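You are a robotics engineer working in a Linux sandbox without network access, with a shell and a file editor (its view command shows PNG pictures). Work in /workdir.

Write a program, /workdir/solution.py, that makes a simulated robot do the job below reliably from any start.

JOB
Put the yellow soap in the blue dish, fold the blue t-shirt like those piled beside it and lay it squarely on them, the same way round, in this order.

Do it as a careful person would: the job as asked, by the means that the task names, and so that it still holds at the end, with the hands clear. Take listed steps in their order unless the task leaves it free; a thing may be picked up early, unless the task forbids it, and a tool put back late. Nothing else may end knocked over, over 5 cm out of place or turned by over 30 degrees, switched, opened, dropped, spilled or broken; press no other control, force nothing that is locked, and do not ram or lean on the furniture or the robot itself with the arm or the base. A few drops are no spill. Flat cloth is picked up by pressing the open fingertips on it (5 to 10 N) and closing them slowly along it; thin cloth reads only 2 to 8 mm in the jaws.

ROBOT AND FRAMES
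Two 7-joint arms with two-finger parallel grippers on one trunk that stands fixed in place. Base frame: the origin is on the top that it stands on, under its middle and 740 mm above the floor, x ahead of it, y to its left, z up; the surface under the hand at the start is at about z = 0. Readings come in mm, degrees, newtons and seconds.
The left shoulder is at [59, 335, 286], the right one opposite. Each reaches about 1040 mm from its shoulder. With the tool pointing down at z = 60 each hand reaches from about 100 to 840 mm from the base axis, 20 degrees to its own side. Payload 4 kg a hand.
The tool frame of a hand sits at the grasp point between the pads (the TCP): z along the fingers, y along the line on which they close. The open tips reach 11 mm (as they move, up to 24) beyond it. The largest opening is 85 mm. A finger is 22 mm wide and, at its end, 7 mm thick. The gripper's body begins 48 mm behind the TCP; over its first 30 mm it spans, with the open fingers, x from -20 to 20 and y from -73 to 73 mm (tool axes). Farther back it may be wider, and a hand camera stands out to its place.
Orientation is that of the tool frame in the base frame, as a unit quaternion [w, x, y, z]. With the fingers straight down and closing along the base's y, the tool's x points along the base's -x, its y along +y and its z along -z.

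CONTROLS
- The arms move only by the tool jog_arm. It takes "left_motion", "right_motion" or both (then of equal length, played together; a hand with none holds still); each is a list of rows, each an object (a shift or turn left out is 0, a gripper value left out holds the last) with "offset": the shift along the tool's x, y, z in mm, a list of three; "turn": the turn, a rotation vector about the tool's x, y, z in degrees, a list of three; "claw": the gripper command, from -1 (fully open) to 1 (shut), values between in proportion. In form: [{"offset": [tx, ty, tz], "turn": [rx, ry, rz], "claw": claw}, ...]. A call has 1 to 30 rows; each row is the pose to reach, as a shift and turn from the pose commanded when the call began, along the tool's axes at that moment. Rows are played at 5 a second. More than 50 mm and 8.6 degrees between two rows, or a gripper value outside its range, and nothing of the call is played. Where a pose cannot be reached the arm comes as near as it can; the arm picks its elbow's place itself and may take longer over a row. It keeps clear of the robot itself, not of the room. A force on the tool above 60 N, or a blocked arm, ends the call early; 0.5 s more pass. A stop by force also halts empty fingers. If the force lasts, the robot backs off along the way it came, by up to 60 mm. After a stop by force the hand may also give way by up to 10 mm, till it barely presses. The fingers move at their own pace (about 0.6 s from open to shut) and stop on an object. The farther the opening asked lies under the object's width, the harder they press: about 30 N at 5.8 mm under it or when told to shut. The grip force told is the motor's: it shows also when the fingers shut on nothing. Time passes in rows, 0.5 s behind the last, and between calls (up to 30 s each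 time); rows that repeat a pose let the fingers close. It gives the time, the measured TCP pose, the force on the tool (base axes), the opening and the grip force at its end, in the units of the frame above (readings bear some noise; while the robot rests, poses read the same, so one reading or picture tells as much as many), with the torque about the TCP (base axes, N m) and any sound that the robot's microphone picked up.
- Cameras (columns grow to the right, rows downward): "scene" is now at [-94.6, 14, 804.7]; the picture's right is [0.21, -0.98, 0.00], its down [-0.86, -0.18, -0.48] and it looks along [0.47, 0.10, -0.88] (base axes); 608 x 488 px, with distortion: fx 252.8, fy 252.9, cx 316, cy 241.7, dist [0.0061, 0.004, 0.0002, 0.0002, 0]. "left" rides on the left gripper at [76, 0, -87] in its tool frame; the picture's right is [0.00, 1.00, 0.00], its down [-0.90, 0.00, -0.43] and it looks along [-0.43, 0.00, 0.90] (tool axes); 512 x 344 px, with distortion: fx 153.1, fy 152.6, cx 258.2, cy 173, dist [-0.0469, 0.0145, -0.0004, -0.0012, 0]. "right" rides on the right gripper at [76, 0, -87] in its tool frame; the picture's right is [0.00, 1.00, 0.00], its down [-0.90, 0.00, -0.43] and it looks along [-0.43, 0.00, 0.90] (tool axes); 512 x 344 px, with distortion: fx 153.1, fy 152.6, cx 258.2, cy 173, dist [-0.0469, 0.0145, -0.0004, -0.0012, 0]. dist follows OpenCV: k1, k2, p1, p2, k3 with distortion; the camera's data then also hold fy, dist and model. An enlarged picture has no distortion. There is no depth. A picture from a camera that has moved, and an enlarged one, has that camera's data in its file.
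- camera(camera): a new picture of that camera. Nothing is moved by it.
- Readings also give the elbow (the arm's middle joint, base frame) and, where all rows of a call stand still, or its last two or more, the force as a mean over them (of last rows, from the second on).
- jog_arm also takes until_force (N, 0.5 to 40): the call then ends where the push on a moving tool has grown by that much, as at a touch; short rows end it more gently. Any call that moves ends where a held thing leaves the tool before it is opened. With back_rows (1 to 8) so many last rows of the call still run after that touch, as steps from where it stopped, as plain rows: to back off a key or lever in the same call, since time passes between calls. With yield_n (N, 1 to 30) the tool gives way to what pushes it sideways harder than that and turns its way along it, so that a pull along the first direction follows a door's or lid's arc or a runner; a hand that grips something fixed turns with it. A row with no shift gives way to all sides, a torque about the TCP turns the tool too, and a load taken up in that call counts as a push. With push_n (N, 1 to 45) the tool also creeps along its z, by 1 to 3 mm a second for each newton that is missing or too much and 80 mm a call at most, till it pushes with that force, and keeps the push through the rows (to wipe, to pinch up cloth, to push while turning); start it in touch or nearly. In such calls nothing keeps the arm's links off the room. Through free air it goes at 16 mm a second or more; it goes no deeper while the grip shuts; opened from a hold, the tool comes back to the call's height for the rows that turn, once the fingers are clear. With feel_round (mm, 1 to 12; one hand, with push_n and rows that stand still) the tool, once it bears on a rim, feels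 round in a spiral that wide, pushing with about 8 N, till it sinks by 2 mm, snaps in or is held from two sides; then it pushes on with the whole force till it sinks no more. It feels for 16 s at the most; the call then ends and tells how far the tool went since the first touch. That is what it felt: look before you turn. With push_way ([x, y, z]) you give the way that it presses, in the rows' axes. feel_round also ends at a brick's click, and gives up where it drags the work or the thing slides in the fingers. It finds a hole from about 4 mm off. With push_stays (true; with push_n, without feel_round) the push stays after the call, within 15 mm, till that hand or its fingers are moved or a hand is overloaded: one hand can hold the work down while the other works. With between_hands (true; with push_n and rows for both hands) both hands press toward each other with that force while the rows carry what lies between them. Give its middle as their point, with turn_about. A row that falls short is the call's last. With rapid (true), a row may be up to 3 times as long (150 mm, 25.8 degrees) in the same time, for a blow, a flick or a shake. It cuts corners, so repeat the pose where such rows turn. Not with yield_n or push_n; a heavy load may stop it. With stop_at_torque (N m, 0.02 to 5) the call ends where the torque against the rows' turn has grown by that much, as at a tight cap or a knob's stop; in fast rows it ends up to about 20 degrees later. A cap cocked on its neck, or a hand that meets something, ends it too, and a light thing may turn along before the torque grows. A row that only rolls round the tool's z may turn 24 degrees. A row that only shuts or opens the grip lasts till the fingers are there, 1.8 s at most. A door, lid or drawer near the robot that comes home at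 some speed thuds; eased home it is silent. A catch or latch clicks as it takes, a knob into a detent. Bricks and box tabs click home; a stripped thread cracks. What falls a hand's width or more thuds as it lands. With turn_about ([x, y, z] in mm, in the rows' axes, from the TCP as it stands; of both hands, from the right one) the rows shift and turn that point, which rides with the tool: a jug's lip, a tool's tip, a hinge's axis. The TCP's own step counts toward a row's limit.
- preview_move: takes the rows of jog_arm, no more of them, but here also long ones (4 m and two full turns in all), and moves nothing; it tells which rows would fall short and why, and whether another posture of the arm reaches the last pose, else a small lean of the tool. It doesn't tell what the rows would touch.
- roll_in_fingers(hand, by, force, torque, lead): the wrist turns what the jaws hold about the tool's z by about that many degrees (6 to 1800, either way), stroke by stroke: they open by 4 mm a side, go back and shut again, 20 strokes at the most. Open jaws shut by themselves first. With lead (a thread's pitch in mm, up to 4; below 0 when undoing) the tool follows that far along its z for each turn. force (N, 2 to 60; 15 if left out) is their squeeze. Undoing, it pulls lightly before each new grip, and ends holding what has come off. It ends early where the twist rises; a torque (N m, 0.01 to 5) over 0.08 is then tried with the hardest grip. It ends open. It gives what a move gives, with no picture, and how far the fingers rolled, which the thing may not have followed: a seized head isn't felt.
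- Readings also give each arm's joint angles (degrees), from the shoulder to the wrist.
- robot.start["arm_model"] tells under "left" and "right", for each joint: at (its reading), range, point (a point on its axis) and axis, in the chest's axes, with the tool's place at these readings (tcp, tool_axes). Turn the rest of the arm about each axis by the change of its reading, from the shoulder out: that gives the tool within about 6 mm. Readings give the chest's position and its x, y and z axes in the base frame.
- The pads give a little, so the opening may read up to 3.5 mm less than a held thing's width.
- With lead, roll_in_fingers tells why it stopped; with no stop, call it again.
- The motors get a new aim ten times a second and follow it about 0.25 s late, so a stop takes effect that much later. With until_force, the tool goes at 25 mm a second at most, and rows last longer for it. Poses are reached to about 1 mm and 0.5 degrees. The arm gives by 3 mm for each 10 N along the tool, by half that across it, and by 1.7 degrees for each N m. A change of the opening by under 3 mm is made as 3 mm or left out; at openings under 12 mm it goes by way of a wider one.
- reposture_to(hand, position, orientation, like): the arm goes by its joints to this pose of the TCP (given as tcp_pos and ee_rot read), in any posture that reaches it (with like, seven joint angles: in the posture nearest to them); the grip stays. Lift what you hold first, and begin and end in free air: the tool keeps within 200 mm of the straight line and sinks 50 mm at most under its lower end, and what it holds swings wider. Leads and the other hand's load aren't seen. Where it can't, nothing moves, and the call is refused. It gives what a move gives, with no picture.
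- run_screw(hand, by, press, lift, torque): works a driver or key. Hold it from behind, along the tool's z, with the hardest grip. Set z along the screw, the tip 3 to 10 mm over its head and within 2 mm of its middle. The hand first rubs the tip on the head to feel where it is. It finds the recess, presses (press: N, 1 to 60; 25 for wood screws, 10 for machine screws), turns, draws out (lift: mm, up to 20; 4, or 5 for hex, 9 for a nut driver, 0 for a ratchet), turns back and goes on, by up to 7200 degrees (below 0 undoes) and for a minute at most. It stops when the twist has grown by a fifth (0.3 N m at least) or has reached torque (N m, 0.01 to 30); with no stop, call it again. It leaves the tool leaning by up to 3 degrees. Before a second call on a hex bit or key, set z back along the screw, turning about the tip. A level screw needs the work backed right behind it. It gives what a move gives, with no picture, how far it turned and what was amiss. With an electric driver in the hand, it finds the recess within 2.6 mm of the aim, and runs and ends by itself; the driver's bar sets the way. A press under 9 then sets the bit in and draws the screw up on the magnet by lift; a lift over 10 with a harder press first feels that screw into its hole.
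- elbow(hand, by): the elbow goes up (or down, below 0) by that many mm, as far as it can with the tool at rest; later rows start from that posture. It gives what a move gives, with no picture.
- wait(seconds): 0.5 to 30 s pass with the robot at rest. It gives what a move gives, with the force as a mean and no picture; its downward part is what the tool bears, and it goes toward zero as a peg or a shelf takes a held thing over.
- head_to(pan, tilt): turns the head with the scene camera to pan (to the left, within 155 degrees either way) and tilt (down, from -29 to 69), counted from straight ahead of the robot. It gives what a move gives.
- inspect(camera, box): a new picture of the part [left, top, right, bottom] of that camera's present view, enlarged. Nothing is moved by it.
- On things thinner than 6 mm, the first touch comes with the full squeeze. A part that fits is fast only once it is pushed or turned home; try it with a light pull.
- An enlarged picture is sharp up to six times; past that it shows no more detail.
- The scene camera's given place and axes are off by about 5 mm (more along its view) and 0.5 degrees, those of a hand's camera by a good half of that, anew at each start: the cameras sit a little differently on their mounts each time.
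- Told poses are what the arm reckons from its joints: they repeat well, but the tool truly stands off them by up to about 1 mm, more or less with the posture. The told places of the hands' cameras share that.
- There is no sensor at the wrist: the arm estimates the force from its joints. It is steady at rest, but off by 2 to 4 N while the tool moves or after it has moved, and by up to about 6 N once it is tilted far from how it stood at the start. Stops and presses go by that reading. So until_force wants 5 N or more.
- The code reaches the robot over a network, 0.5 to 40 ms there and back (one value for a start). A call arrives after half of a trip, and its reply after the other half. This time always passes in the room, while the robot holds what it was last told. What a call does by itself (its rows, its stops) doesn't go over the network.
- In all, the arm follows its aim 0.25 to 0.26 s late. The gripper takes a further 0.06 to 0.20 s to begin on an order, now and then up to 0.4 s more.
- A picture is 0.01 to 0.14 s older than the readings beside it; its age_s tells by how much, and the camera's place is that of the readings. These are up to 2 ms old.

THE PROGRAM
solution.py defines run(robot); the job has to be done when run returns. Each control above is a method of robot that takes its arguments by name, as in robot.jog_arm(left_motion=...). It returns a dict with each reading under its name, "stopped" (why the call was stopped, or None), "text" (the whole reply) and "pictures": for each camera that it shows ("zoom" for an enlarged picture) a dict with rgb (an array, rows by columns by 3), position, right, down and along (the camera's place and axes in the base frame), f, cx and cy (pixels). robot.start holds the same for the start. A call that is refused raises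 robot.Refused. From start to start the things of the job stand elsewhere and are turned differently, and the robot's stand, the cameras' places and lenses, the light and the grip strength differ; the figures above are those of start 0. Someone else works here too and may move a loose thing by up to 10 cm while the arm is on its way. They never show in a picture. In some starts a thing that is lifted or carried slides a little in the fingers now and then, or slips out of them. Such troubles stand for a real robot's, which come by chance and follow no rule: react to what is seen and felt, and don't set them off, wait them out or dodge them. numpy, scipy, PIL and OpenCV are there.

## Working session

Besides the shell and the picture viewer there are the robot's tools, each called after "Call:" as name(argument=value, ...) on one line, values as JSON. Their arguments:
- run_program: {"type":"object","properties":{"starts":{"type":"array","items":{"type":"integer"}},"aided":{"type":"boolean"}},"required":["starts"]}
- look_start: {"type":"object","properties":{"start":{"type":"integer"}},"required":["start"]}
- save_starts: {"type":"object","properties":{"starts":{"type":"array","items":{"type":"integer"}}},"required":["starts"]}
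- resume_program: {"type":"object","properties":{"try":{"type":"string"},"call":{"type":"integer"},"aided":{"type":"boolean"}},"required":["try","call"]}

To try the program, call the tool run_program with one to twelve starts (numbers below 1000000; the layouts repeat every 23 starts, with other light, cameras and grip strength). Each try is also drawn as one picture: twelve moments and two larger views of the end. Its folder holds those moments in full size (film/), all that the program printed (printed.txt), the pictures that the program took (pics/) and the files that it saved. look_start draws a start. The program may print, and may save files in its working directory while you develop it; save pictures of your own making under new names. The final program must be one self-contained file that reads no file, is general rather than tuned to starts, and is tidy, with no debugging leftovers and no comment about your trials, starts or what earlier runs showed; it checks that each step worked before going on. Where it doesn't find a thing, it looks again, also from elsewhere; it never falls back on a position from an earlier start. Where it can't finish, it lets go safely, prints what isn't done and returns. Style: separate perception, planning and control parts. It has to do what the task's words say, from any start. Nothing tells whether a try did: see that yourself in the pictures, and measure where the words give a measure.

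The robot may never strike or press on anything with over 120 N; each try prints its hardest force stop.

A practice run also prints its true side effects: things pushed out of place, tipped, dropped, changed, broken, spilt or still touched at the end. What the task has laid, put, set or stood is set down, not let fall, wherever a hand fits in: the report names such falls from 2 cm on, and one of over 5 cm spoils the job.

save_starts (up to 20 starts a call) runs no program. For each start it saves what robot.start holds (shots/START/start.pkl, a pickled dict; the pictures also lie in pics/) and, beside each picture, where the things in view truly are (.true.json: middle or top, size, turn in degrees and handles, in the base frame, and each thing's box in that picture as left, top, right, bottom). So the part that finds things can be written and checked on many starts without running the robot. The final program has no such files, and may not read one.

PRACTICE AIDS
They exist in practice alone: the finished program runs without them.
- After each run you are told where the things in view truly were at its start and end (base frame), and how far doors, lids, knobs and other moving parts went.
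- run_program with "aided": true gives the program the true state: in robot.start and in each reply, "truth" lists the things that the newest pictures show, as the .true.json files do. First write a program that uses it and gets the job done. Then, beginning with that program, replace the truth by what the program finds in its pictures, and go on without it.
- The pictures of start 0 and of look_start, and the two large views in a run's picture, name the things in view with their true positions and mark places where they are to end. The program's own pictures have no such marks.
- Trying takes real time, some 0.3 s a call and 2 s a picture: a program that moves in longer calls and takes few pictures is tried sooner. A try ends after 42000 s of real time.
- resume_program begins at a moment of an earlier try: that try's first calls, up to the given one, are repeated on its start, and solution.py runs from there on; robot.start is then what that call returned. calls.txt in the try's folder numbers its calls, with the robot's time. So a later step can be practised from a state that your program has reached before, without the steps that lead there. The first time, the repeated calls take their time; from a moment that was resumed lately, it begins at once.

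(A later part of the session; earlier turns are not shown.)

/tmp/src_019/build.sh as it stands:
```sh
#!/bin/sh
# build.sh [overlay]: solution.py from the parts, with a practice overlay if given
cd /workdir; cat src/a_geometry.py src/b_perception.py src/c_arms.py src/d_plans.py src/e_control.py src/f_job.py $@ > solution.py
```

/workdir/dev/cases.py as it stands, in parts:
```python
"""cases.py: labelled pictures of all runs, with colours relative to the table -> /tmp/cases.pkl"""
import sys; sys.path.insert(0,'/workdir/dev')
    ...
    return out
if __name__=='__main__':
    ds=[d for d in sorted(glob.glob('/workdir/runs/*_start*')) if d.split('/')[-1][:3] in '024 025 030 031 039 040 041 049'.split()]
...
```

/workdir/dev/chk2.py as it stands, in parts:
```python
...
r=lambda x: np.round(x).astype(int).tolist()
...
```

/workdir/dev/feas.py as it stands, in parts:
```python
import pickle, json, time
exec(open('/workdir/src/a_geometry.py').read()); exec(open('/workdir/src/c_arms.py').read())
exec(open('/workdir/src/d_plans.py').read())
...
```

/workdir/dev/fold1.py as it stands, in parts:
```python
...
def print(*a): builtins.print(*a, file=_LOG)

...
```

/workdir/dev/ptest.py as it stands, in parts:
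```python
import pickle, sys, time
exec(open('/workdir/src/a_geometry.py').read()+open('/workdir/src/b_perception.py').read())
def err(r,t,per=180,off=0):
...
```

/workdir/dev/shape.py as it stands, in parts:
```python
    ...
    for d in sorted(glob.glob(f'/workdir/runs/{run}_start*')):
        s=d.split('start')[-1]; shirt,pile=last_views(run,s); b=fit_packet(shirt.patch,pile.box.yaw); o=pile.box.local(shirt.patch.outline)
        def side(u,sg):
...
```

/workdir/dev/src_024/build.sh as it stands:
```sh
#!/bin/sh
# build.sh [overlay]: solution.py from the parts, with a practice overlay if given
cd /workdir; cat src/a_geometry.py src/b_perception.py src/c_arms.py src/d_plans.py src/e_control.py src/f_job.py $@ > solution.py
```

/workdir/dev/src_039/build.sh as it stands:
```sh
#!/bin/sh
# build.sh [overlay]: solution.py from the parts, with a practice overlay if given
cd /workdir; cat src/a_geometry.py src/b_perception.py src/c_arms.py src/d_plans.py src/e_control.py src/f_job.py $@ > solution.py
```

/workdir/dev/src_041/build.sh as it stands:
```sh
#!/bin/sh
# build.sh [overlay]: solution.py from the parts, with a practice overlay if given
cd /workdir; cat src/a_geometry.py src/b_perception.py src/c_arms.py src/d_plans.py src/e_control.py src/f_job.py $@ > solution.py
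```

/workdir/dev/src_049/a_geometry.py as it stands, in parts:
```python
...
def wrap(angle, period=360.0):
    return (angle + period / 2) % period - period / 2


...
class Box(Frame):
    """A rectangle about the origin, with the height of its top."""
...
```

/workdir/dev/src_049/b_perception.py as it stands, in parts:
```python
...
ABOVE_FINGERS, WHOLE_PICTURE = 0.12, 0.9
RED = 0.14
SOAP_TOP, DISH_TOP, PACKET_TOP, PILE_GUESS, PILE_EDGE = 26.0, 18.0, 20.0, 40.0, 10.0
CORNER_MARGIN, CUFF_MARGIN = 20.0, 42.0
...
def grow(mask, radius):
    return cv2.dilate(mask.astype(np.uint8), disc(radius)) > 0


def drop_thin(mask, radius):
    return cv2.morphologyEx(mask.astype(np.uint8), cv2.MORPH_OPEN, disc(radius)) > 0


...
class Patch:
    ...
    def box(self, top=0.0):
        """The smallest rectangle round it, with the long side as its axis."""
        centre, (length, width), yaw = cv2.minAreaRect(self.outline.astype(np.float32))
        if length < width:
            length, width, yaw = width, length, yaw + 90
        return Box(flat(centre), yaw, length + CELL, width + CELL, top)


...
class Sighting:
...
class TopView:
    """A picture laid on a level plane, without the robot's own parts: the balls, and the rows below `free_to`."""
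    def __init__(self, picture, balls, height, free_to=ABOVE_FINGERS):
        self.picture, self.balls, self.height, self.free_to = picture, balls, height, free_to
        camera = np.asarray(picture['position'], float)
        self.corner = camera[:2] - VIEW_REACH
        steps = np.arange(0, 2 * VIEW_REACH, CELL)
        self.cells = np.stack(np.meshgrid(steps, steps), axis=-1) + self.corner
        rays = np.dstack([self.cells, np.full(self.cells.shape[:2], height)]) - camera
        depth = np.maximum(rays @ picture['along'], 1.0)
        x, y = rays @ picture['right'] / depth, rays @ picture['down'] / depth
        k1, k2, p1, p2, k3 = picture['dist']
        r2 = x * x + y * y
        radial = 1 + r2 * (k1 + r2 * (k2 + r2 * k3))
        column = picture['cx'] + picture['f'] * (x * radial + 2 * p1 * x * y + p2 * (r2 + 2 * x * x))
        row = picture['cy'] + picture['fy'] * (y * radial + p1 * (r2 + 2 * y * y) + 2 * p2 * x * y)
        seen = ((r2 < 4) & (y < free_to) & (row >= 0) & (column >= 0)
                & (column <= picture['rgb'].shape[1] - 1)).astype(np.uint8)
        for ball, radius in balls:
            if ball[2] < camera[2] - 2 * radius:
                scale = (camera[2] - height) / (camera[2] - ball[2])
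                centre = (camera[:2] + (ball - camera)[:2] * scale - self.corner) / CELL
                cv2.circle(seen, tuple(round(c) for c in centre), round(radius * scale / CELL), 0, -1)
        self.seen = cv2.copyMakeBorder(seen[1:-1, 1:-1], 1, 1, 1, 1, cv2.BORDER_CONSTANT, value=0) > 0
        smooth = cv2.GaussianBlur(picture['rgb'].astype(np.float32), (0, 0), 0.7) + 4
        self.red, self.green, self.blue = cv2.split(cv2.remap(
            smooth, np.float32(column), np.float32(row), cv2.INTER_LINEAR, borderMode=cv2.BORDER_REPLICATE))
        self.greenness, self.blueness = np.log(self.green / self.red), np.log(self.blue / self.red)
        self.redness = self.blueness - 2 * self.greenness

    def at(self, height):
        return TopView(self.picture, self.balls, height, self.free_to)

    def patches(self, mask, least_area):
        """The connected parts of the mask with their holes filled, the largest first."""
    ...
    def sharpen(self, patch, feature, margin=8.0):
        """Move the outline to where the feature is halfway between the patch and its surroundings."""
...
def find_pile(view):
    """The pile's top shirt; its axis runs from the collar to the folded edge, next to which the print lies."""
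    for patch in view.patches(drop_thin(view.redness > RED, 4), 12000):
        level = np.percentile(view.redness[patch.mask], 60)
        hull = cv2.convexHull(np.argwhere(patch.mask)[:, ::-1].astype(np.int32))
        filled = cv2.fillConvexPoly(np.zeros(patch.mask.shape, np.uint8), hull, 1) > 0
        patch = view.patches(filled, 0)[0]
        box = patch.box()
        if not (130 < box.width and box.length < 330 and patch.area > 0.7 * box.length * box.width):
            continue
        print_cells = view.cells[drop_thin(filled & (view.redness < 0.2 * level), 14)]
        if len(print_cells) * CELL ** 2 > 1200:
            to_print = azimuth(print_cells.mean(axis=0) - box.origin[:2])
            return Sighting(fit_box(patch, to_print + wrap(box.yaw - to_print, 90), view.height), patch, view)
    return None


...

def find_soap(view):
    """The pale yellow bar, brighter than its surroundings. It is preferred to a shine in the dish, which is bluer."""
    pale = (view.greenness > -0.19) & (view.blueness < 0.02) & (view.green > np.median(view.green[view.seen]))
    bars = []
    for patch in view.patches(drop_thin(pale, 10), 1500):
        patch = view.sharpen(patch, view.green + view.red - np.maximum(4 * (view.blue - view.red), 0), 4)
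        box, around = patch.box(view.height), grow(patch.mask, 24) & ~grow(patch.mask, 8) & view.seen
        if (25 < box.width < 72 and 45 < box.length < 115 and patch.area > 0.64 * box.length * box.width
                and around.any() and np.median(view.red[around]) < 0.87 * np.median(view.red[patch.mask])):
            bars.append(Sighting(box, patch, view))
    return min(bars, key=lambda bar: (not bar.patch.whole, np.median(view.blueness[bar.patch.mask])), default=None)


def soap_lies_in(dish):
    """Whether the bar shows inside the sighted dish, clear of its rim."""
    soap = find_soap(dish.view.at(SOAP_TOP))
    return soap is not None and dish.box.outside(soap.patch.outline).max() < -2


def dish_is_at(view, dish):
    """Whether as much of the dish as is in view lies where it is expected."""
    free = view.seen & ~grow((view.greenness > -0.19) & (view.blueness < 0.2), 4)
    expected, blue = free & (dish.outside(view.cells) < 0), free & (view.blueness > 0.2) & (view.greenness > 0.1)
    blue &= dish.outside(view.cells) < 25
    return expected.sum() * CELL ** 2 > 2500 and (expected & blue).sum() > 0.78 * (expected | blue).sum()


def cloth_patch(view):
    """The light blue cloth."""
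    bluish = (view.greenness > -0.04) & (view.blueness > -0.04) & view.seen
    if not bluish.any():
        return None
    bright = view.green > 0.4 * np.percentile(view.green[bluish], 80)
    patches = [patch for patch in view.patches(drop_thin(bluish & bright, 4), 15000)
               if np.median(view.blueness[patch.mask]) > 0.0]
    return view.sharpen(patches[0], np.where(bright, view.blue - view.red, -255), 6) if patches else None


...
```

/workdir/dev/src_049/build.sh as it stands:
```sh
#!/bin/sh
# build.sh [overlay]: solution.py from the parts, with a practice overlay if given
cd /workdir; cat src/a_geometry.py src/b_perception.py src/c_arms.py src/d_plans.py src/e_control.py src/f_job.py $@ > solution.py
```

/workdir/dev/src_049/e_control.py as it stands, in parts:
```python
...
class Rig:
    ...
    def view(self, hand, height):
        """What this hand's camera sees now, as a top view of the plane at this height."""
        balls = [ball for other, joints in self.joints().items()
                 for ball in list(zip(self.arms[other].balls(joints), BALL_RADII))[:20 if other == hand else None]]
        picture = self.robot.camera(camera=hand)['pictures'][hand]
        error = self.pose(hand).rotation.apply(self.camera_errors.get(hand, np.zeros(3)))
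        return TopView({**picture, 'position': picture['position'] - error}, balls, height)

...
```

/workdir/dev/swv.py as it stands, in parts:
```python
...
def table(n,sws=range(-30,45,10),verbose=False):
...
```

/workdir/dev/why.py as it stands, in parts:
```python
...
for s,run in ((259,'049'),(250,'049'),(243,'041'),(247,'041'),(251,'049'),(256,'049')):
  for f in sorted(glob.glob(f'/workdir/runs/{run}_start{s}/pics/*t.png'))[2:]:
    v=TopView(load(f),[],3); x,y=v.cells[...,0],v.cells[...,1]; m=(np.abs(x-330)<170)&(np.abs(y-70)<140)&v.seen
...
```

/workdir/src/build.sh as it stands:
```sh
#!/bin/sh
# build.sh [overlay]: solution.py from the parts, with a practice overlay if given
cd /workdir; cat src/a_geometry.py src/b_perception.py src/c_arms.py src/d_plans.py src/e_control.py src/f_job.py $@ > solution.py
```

```bash
cd /workdir; python - <<'E'
p='src/b_perception.py'; s=open(p).read()
s=s.replace("RED = 0.14\n","RED, PALE = 0.14, 0.17\n")
s=s.replace("""        self.redness = self.blueness - 2 * self.greenness
""","""        self.redness = self.blueness - 2 * self.greenness
        wood = self.seen & (self.blueness < -0.5) & (self.redness < RED)
        self.paleness = self.greenness - np.median(self.greenness[wood if wood.any() else self.seen])
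""")
s=s.replace("pale = (view.greenness > -0.19) & (view.blueness < 0.02)","pale = (view.paleness > PALE) & (view.blueness < 0.02)")
s=s.replace("grow((view.greenness > -0.19) & (view.blueness < 0.2), 4)","grow((view.paleness > PALE) & (view.blueness < 0.2), 4)")
open(p,'w').write(s)
E
cat > dev/casts.py <<'E'
"""casts.py kinds [step]: the finders of src/ on the labelled pictures under further colour casts"""
import sys, glob, json, pickle, collections
exec(open('/workdir/src/a_geometry.py').read()+open('/workdir/src/b_perception.py').read())
from multiprocessing import Pool
CASTS=dict(none=(0,0),warm=(-.05,-.09),cool=(.05,.09),magenta=(-.04,0),green=(.04,0))
def load(f,cast=(0,0)):
    p=json.load(open(f[:-3]+'json')); g=np.exp(np.array([0,*cast])-np.mean([0,*cast]))
    p['rgb']=np.clip(cv2.imread(f)[:,:,::-1]*g,0,255).astype(np.uint8); return p
def one(r):
    out=[]; find=globals()['find_'+r['kind']]; o,yaw,l,w=r['box']
    for name,c in CASTS.items():
        try: s=find(TopView(load(r['f'],c),[],r['h']))
        except Failure: s=None
        if s is None: e='none'
        else:
            d=max(np.linalg.norm(s.box.origin-o),abs(s.box.length-l)/2,abs(s.box.width-w)/2); e=d
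            if r['kind'] in('soap','dish','pile') and r['z']<470 and abs(wrap(s.box.yaw-yaw,360 if r['kind']=='pile' else 180))>5: e='yaw'
            if not s.patch.whole: e='part'
            if r['kind']=='dish' and r['z']<260 and r['own'][0][1]<-0.05 and not soap_lies_in(s): e='not in'
        out.append((r['kind'],r['z']>470,name,e,r['f'][14:]))
    return out
if __name__=='__main__':
    R=[r for r in pickle.load(open('/tmp/cases.pkl','rb')) if r['kind'] in sys.argv[1].split(',')]; step=int(sys.argv[2]) if len(sys.argv)>2 else 1
    keep=lambda i,r: i%step==0 or any(f'start{s}/' in r['f'] for s in (250,259,243,241,247,251,65,205))
    with Pool(2) as P: O=sum(P.map(one,[r for i,r in enumerate(R) if keep(i,r)]),[])
    G=collections.defaultdict(list)
    for k,far,n,e,f in O: G[k,far,n].append((e,f))
    for k,L in sorted(G.items()):
        d=[e for e,f in L if not isinstance(e,str)]; bad=[(e if isinstance(e,str) else round(float(e)),f.replace('start','').replace('/pics/',':')[:-4]) for e,f in L if isinstance(e,str) or e>(8 if k[1] else 3)]
        print(k,len(L),'p50/p99',np.round(np.percentile(d,[50,99]),1),'bad',len(bad),bad[:8])
E
time python dev/casts.py soap,dish 1
```

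```text
('dish', False, 'cool') 159 p50/p99 [0.  1.4] bad 0 []
('dish', False, 'green') 159 p50/p99 [0. 1.] bad 0 []
('dish', False, 'magenta') 159 p50/p99 [0. 1.] bad 0 []
('dish', False, 'none') 159 p50/p99 [0. 0.] bad 0 []
('dish', False, 'warm') 159 p50/p99 [0.  1.7] bad 0 []
('dish', True, 'cool') 74 p50/p99 [  0.  494.4] bad 6 [('none', '041_247:077_left'), ('none', '041_247:095_left'), ('part', '049_248:009_left'), (455, '049_253:060_left'), ('none', '049_253:079_left'), (582, '049_255:056_left')]
('dish', True, 'green') 74 p50/p99 [0.  1.8] bad 1 [('none', '049_255:056_left')]
('dish', True, 'magenta') 74 p50/p99 [0. 2.] bad 6 [('none', '041_237:057_left'), ('none', '041_247:077_left'), ('none', '041_247:095_left'), ('none', '049_253:060_left'), ('none', '049_253:079_left'), ('none', '049_255:056_left')]
('dish', True, 'none') 74 p50/p99 [0. 0.] bad 0 []
('dish', True, 'warm') 74 p50/p99 [ 0.  87.9] bad 8 [('none', '041_237:057_left'), ('none', '041_247:077_left'), ('none', '041_247:095_left'), ('none', '049_250:069_left'), ('none', '049_250:089_left'), ('none', '049_253:060_left'), (255, '049_253:079_left'), ('none', '049_255:056_left')]
('soap', False, 'cool') 230 p50/p99 [0. 1.] bad 14 [('yaw', '030_203:043_left'), ('yaw', '039_226:036_left'), ('part', '041_243:040_left'), (5, '041_243:054_left'), ('yaw', '049_250:054_left'), ('yaw', '049_250:060_left'), ('yaw', '049_250:065_left'), ('yaw', '049_250:072_left')]
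('soap', False, 'green') 230 p50/p99 [0. 1.] bad 13 [('yaw', '030_203:043_left'), ('yaw', '039_226:036_left'), (5, '041_243:054_left'), ('yaw', '049_250:054_left'), ('yaw', '049_250:060_left'), ('yaw', '049_250:065_left'), ('yaw', '049_250:072_left'), ('yaw', '049_250:093_left')]
('soap', False, 'magenta') 230 p50/p99 [0. 1.] bad 11 [(5, '041_243:054_left'), ('yaw', '049_250:054_left'), ('yaw', '049_250:060_left'), ('yaw', '049_250:065_left'), ('yaw', '049_250:072_left'), ('yaw', '049_250:093_left'), ('yaw', '049_250:100_left'), ('yaw', '049_259:054_left')]
('soap', False, 'none') 230 p50/p99 [0.  0.2] bad 11 [(5, '041_243:054_left'), ('yaw', '049_250:054_left'), ('yaw', '049_250:060_left'), ('yaw', '049_250:065_left'), ('yaw', '049_250:072_left'), ('yaw', '049_250:093_left'), ('yaw', '049_250:100_left'), ('yaw', '049_259:054_left')]
('soap', False, 'warm') 230 p50/p99 [0. 2.] bad 13 [('part', '041_243:040_left'), (5, '041_243:054_left'), ('yaw', '049_250:054_left'), ('yaw', '049_250:060_left'), ('yaw', '049_250:065_left'), ('yaw', '049_250:072_left'), ('yaw', '049_250:093_left'), ('yaw', '049_250:100_left')]
('soap', True, 'cool') 78 p50/p99 [0.  5.1] bad 10 [('none', '030_209:009_left'), ('part', '031_214:057_left'), ('none', '031_215:009_left'), ('none', '039_230:009_left'), ('none', '039_235:010_left'), ('none', '040_8:009_left'), ('none', '041_239:009_left'), ('none', '041_243:008_left')]
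('soap', True, 'green') 78 p50/p99 [0.1 4.1] bad 10 [('part', '031_214:057_left'), ('none', '031_215:009_left'), ('none', '039_230:009_left'), ('none', '039_235:010_left'), ('none', '040_8:009_left'), ('none', '041_239:009_left'), ('none', '041_243:008_left'), ('none', '049_250:079_right')]
('soap', True, 'magenta') 78 p50/p99 [0.  4.1] bad 9 [('part', '031_214:057_left'), ('none', '031_215:009_left'), ('none', '039_230:009_left'), ('none', '039_235:010_left'), ('none', '040_8:009_left'), ('none', '041_239:009_left'), ('none', '041_243:008_left'), ('none', '049_250:079_right')]
('soap', True, 'none') 78 p50/p99 [0.  7.1] bad 10 [('part', '031_214:057_left'), ('none', '031_215:009_left'), ('none', '039_230:009_left'), ('none', '039_235:010_left'), ('none', '040_8:009_left'), ('none', '041_239:009_left'), ('none', '041_243:008_left'), ('none', '049_250:079_right')]
('soap', True, 'warm') 78 p50/p99 [0.  5.1] bad 6 [('part', '031_214:057_left'), ('none', '039_230:009_left'), ('none', '040_8:009_left'), ('none', '041_243:008_left'), ('none', '049_250:079_right'), ('none', '049_259:091_left')]
real	2m1.389s
user	3m49.925s
sys	0m3.443s
```

```bash
cd /workdir; python - <<'E'
p='src/b_perception.py'; s=open(p).read()
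a=s.index("def find_soap(view):"); b=s.index("def soap_lies_in")
s=s[:a]+'''def find_soap(view):
    """The yellow bar, paler and brighter than the table. It is preferred to a shine in the dish, which is bluer.

    Where it runs together with a shine on the table, a stricter limit parts the two.
    """
    bright = (view.blueness < 0.02) & (view.green > np.median(view.green[view.seen]))
    bars = []
    for least in (PALE, 1.4 * PALE):
        for patch in view.patches(drop_thin(bright & (view.paleness > least), 10), 1500):
            if any(bar.patch.whole and (bar.patch.mask & patch.mask).any() for bar in bars):
                continue
            patch = view.sharpen(patch, view.green + view.red - np.maximum(4 * (view.blue - view.red), 0), 4)
            box, around = patch.box(view.height), grow(patch.mask, 24) & ~grow(patch.mask, 8) & view.seen
            if (25 < box.width < 72 and 45 < box.length < 115 and patch.area > 0.64 * box.length * box.width
                    and around.any() and np.median(view.red[around]) < 0.87 * np.median(view.red[patch.mask])):
                bars.append(Sighting(box, patch, view))
    return min(bars, key=lambda bar: (not bar.patch.whole, np.median(view.blueness[bar.patch.mask])), default=None)


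'''+s[b:]
open(p,'w').write(s)
p='dev/casts.py'; s=open(p).read()
s=s.replace("o,yaw,l,w=r['box']","o,yaw,l,w=r['box']; yaw=90 if (l,w)==(75,45) else yaw")
open(p,'w').write(s)
E
time python dev/casts.py soap 1; time python dev/casts.py pile,cloth 3
```

```text
('soap', False, 'cool') 230 p50/p99 [0.  3.8] bad 14 [('yaw', '030_203:043_left'), ('yaw', '039_226:036_left'), ('part', '041_243:040_left'), (5, '041_243:054_left'), (4, '049_250:054_left'), (4, '049_250:060_left'), (3, '049_250:065_left'), (4, '049_250:072_left')]
('soap', False, 'green') 230 p50/p99 [0.  3.7] bad 13 [('yaw', '030_203:043_left'), ('yaw', '039_226:036_left'), (5, '041_243:054_left'), (4, '049_250:054_left'), (4, '049_250:060_left'), (3, '049_250:065_left'), (4, '049_250:072_left'), (4, '049_250:093_left')]
('soap', False, 'magenta') 230 p50/p99 [0.  3.8] bad 11 [(5, '041_243:054_left'), (4, '049_250:054_left'), (4, '049_250:060_left'), (3, '049_250:065_left'), (4, '049_250:072_left'), (4, '049_250:093_left'), (3, '049_250:100_left'), (4, '049_259:054_left')]
('soap', False, 'none') 230 p50/p99 [0.  3.8] bad 11 [(5, '041_243:054_left'), (4, '049_250:054_left'), (4, '049_250:060_left'), (3, '049_250:065_left'), (4, '049_250:072_left'), (4, '049_250:093_left'), (3, '049_250:100_left'), (4, '049_259:054_left')]
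('soap', False, 'warm') 230 p50/p99 [0.  3.7] bad 13 [('part', '041_243:040_left'), (5, '041_243:054_left'), (4, '049_250:054_left'), (4, '049_250:060_left'), (3, '049_250:065_left'), (4, '049_250:072_left'), (4, '049_250:093_left'), (3, '049_250:100_left')]
('soap', True, 'cool') 78 p50/p99 [0.  8.1] bad 1 [(14, '049_250:079_right')]
('soap', True, 'green') 78 p50/p99 [0.  4.1] bad 1 [('none', '049_250:079_right')]
('soap', True, 'magenta') 78 p50/p99 [0.  3.9] bad 2 [('none', '049_250:079_right'), ('none', '049_259:091_left')]
('soap', True, 'none') 78 p50/p99 [0.  6.9] bad 2 [('none', '049_250:079_right'), (10, '049_256:009_left')]
('soap', True, 'warm') 78 p50/p99 [0. 5.] bad 2 [('none', '049_250:079_right'), ('none', '049_259:091_left')]
('cloth', False, 'cool') 79 p50/p99 [0.  1.4] bad 0 []
('cloth', False, 'green') 79 p50/p99 [0. 1.] bad 0 []
('cloth', False, 'magenta') 79 p50/p99 [0. 1.] bad 0 []
('cloth', False, 'none') 79 p50/p99 [0. 0.] bad 0 []
('cloth', False, 'warm') 79 p50/p99 [0. 2.] bad 2 [('none', '041_247:115_left'), ('none', '041_247:130_left')]
('cloth', True, 'cool') 84 p50/p99 [0.  1.5] bad 0 []
('cloth', True, 'green') 84 p50/p99 [0. 0.] bad 0 []
('cloth', True, 'magenta') 84 p50/p99 [0. 1.] bad 0 []
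('cloth', True, 'none') 84 p50/p99 [0. 0.] bad 0 []
('cloth', True, 'warm') 84 p50/p99 [0.  2.8] bad 2 [('none', '041_247:059_left'), ('none', '041_247:077_left')]
('pile', False, 'cool') 118 p50/p99 [0.3 0.8] bad 0 []
('pile', False, 'green') 118 p50/p99 [1.4 2.7] bad 1 [(10, '049_253:136_left')]
('pile', False, 'magenta') 118 p50/p99 [1.4 3.4] bad 7 [('yaw', '030_203:032_left'), (3, '030_209:023_left'), (4, '030_210:033_left'), (3, '040_36:031_left'), ('none', '049_259:013_left'), ('none', '049_259:024_left'), ('none', '049_259:030_left')]
('pile', False, 'none') 118 p50/p99 [0. 0.] bad 0 []
('pile', False, 'warm') 118 p50/p99 [0.3 1. ] bad 0 []
('pile', True, 'cool') 36 p50/p99 [0.4 0.9] bad 0 []
('pile', True, 'green') 36 p50/p99 [2.  2.9] bad 0 []
('pile', True, 'magenta') 36 p50/p99 [2.2 6. ] bad 2 [('none', '049_259:009_left'), ('none', '049_259:067_left')]
('pile', True, 'none') 36 p50/p99 [0. 0.] bad 0 []
('pile', True, 'warm') 36 p50/p99 [0.5 1. ] bad 0 []
real	0m55.854s
user	1m46.209s
sys	0m1.752s

real	0m45.805s
user	1m26.362s
sys	0m1.246s
```

```bash
cd /workdir; python - <<'E'
p='src/b_perception.py'; s=open(p).read()
s=s.replace("RED, PALE = 0.14, 0.17\n","RED, PALE = 0.195, 0.17\n")
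old=s[s.index("        self.redness = self.blueness - 2 * self.greenness\n"):s.index("    def at(self, height):")]
s=s.replace(old,'''        redness = self.blueness - 2 * self.greenness
        wood = (self.blueness < -0.5) & (redness < 0.25)
        self.paleness = self.greenness - self.usual(self.greenness, wood)
        self.redness = redness - self.usual(redness, wood) / 2

    def usual(self, feature, wood):
        """The feature's value on the table top. Colours are told against it, as the light tints everything."""
        values = feature[wood & self.seen]
        return np.median(values) if values.size else 0.0

''')
s=s.replace("view.redness < 0.2 * level","view.redness < 0.3 * level")
s=s.replace("(view.greenness > -0.04) & (view.blueness > -0.04) & view.seen","(view.greenness > -0.04) & (view.blueness > -0.07) & view.seen")
s=s.replace("if np.median(view.blueness[patch.mask]) > 0.0]","if np.median(view.blueness[patch.mask]) > -0.03]")
open(p,'w').write(s)
E
grep -n "RED\b\|redness" src/*.py; time python dev/casts.py pile,cloth 1
```

```text
src/b_perception.py:8:RED, PALE = 0.195, 0.17
src/b_perception.py:82:        redness = self.blueness - 2 * self.greenness
src/b_perception.py:83:        wood = (self.blueness < -0.5) & (redness < 0.25)
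src/b_perception.py:85:        self.redness = redness - self.usual(redness, wood) / 2
src/b_perception.py:154:    for patch in view.patches(drop_thin(view.redness > RED, 4), 12000):
src/b_perception.py:155:        level = np.percentile(view.redness[patch.mask], 60)
src/b_perception.py:162:        print_cells = view.cells[drop_thin(filled & (view.redness < 0.3 * level), 14)]
('cloth', False, 'cool') 210 p50/p99 [0. 2.] bad 0 []
('cloth', False, 'green') 210 p50/p99 [0. 1.] bad 0 []
('cloth', False, 'magenta') 210 p50/p99 [0. 1.] bad 0 []
('cloth', False, 'none') 210 p50/p99 [0. 1.] bad 0 []
('cloth', False, 'warm') 210 p50/p99 [0.  1.4] bad 1 [('none', '041_247:130_left')]
('cloth', True, 'cool') 210 p50/p99 [0. 2.] bad 0 []
('cloth', True, 'green') 210 p50/p99 [0.  1.4] bad 0 []
('cloth', True, 'magenta') 210 p50/p99 [0. 1.] bad 0 []
('cloth', True, 'none') 210 p50/p99 [0.  1.4] bad 0 []
('cloth', True, 'warm') 210 p50/p99 [0. 2.] bad 1 [('none', '041_247:059_left')]
('pile', False, 'cool') 286 p50/p99 [0.4 1.3] bad 0 []
('pile', False, 'green') 286 p50/p99 [0.8 1.9] bad 0 []
('pile', False, 'magenta') 286 p50/p99 [0.8 1.9] bad 0 []
('pile', False, 'none') 286 p50/p99 [0.4 1.2] bad 0 []
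('pile', False, 'warm') 286 p50/p99 [0.3 1.3] bad 0 []
('pile', True, 'cool') 80 p50/p99 [0.5 1.6] bad 0 []
('pile', True, 'green') 80 p50/p99 [1.3 2.3] bad 0 []
('pile', True, 'magenta') 80 p50/p99 [1.  2.1] bad 0 []
('pile', True, 'none') 80 p50/p99 [0.5 1.3] bad 0 []
('pile', True, 'warm') 80 p50/p99 [0.4 1.3] bad 0 []
real	2m4.720s
user	4m1.062s
sys	0m2.352s
```

```bash
cd /workdir; src/build.sh; cat > dev/carryv.py <<'E'
"""carryv.py: dish_is_at on the carry pictures, under casts"""
import sys; sys.argv=['x']; exec(open('/workdir/dev/casts.py').read().split("def one(r)")[0])
R=[r for r in pickle.load(open('/tmp/cases.pkl','rb')) if r['kind']=='dish' and r['z']<260]
def one(d):
    out=[]
    for f in sorted(glob.glob(d+'/pics/*left.png')):
        p=json.load(open(f[:-3]+'json'))
        if 'dist' in p and p['position'][2]<172 and '/000_' not in f:
            e=[r for r in R if r['f'].startswith(d+'/') and r['f']<f]
            if e: b=Box(*e[-1]['box']); out.append((f[14:],[dish_is_at(TopView(load(f,c),[],DISH_TOP),b) for c in CASTS.values()]))
    return out
with Pool(2) as P: O=sum(P.map(one,sorted({r['f'].split('/pics')[0] for r in R})),[])
print(len(O),[(f,[int(x) for x in o]) for f,o in O if not all(o)])
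E
python dev/carryv.py; sed -i "s/s=d.split('start')\[-1\]; shirt,pile=last_views(run,s);/s=d.split('start')[-1]\n        if (run,s) in (('049','250'),('049','259')): continue\n        shirt,pile=last_views(run,s);/" dev/shape.py; python dev/shape.py 049; cd /tmp/f;  python /workdir/dev/fake3.py 1 2>&1 | tail -2
```

```text
72 []
049 248    201    207    212      4      6     -1      6     90      9     18     -6
049 249    197    205    214      8      9     -1      7     89      7     12      1
049 251    203    212    218      5     10     -2      5     91      5     10      3
049 252    193    199    209     15      1      2      7     88      6      7     -1
049 253    199    216    226     17     11     -0      8     89      8     14     12
049 254    191    201    212     23     -2      7     12     86     10     14      3
049 255    190    204    211     13      8      0      5     89      8     12     -0
049 256    199    217    223     15      9      2      7     89     11     13     10
049 257    184    199    202      4     14     -0      4     89     11      9     -9
049 258    190    193    203      5      8     -2      9     88      8     15     -9
         wfold   wmid   wcol flareR flareL   skew  stick   fill   edge   dlen   dwid
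mean     194.6  205.2  213.1   11.0    7.5    0.5    7.1   88.7    8.2   12.3    0.5
sd         5.7    7.4    7.3    6.1    4.3    2.4    2.0    1.2    1.9    3.0    6.6

1 time 311 [111, 149, 190, 228, 289] calls 103 repostures 30 cpu 15 back (-50, 2) wide (752, 96) low (231, 95) []
```

```bash
cd /workdir; cat dev/stages.py | head -30; python dev/stages.py 049:254 049:253 049:257 049:251
```

```text
"""stages.py RUN:start ...: strip, hem fold, turned packet, final; with the swing that was measured"""
import sys; sys.path.insert(0,'/workdir/dev')
from chk2 import *
from cl import crop
def pics(run,s):
    fs=sorted(glob.glob(f'/workdir/runs/{run}_start{s}/pics/*.png')); sc=[i for i,f in enumerate(fs) if f.endswith('scene.png') and '/000_' not in f][-2:]
    return dict(S=fs[sc[0]-1],b=fs[sc[0]],a=fs[sc[1]],H=fs[sc[1]+1],T=fs[-3],P=fs[-1])
def measure(run,s):
    F=pics(run,s); out={}
    st=find_cloth(TopView(load(F['S']),[],6)); strip=fit_box(st.patch,3)
    out['swing']=find_swing(*(TopView(load(F[k]),[],8,WHOLE_PICTURE) for k in 'ba'),strip); out['yawS']=strip.yaw; out['wS']=strip.width
    for k,e in (('H',1),('T',-1)):
        p=find_cloth(TopView(load(F[k]),[],12)); b=fit_packet(p.patch,0); o=b.local(p.patch.outline)
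        def line(axis,sg,lim):
            m=(np.abs(o[:,1-axis])<lim)&(sg*o[:,axis]>0); return math.degrees(math.atan(fit_line(o[m,1-axis],o[m,axis])[0]))
        sides=(line(1,1,85)+line(1,-1,85))/2
        out['fold'+k]=-line(0,e,75)-sides; out['end'+k]=-line(0,-e,85)-sides; out['yaw'+k]=b.yaw+sides; out['w'+k]=b.width
    return out
if __name__=='__main__':
    cols=[]; n=250
    for a in sys.argv[1:]:
        run,s=a.split(':'); F=pics(run,s); ims=[]; print(a,*[f'{k} {v:.1f}' for k,v in measure(run,s).items()])
        for k,z,rad in (('S',6,265),('H',12,145),('T',12,145),('P',57,145)):
            p=load(F[k]); c=find_cloth(TopView(p,[],z)); b=fit_box(c.patch,3) if k=='S' else fit_packet(c.patch,0) if k!='P' else last_views(run,s)[1].box
            im,px=crop(p,b.origin,b.yaw,z,rad,n/2/rad); im=cv2.resize(im,(n,n)); g=im.astype(np.float32); m=np.percentile(g[n//3:2*n//3,2*n//5:3*n//5,1],70); im=np.clip(255*(g/m*0.8)**1.8,0,255).astype(np.uint8)
            cv2.putText(im,s,(2,14),0,.5,(255,255,0)); ims.append(im)
        cols.append(np.vstack(ims))
    cv2.imwrite('/workdir/dev/m.png',np.hstack(cols)[:,:,::-1])
049:254 swing 0.1 yawS 3.0 wS 194.7 foldH 1.0 endH -0.5 yawH 4.7 wH 196.0 foldT 3.6 endT 3.3 yawT -4.8 wT 190.2
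049:253 swing 0.6 yawS 3.3 wS 203.4 foldH 0.7 endH 0.2 yawH 3.3 wH 203.2 foldT 3.4 endT 2.8 yawT -5.5 wT 197.5
049:257 swing -1.6 yawS 3.3 wS 187.9 foldH 2.0 endH -1.9 yawH -0.6 wH 191.2 foldT 3.3 endT -0.9 yawT -4.9 wT 187.5
049:251 swing -1.2 yawS 2.4 wS 202.5 foldH 0.7 endH 0.5 yawH 2.6 wH 202.1 foldT -0.1 endT 1.1 yawT -3.8 wT 200.4
```

View /workdir/dev/m.png

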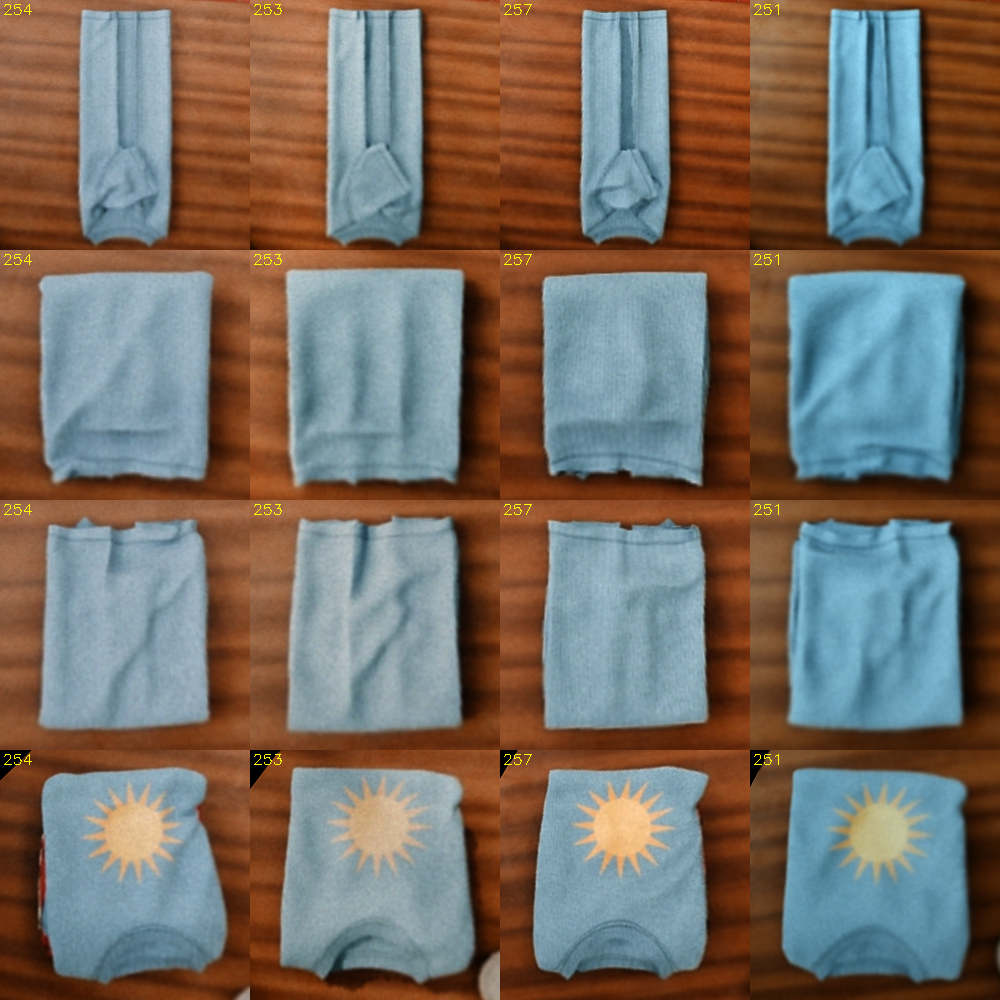

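```bash
cd /workdir; src/build.sh; cp solution.py dev/solution_050.py; cp -r src dev/src_050; md5sum solution.py; awk 'length>120' solution.py; python -m pyflakes solution.py 2>&1 | head
```

```text
583ab2320d1371628ebe86b524aad88e  solution.py
python3.13: No module named pyflakes
```

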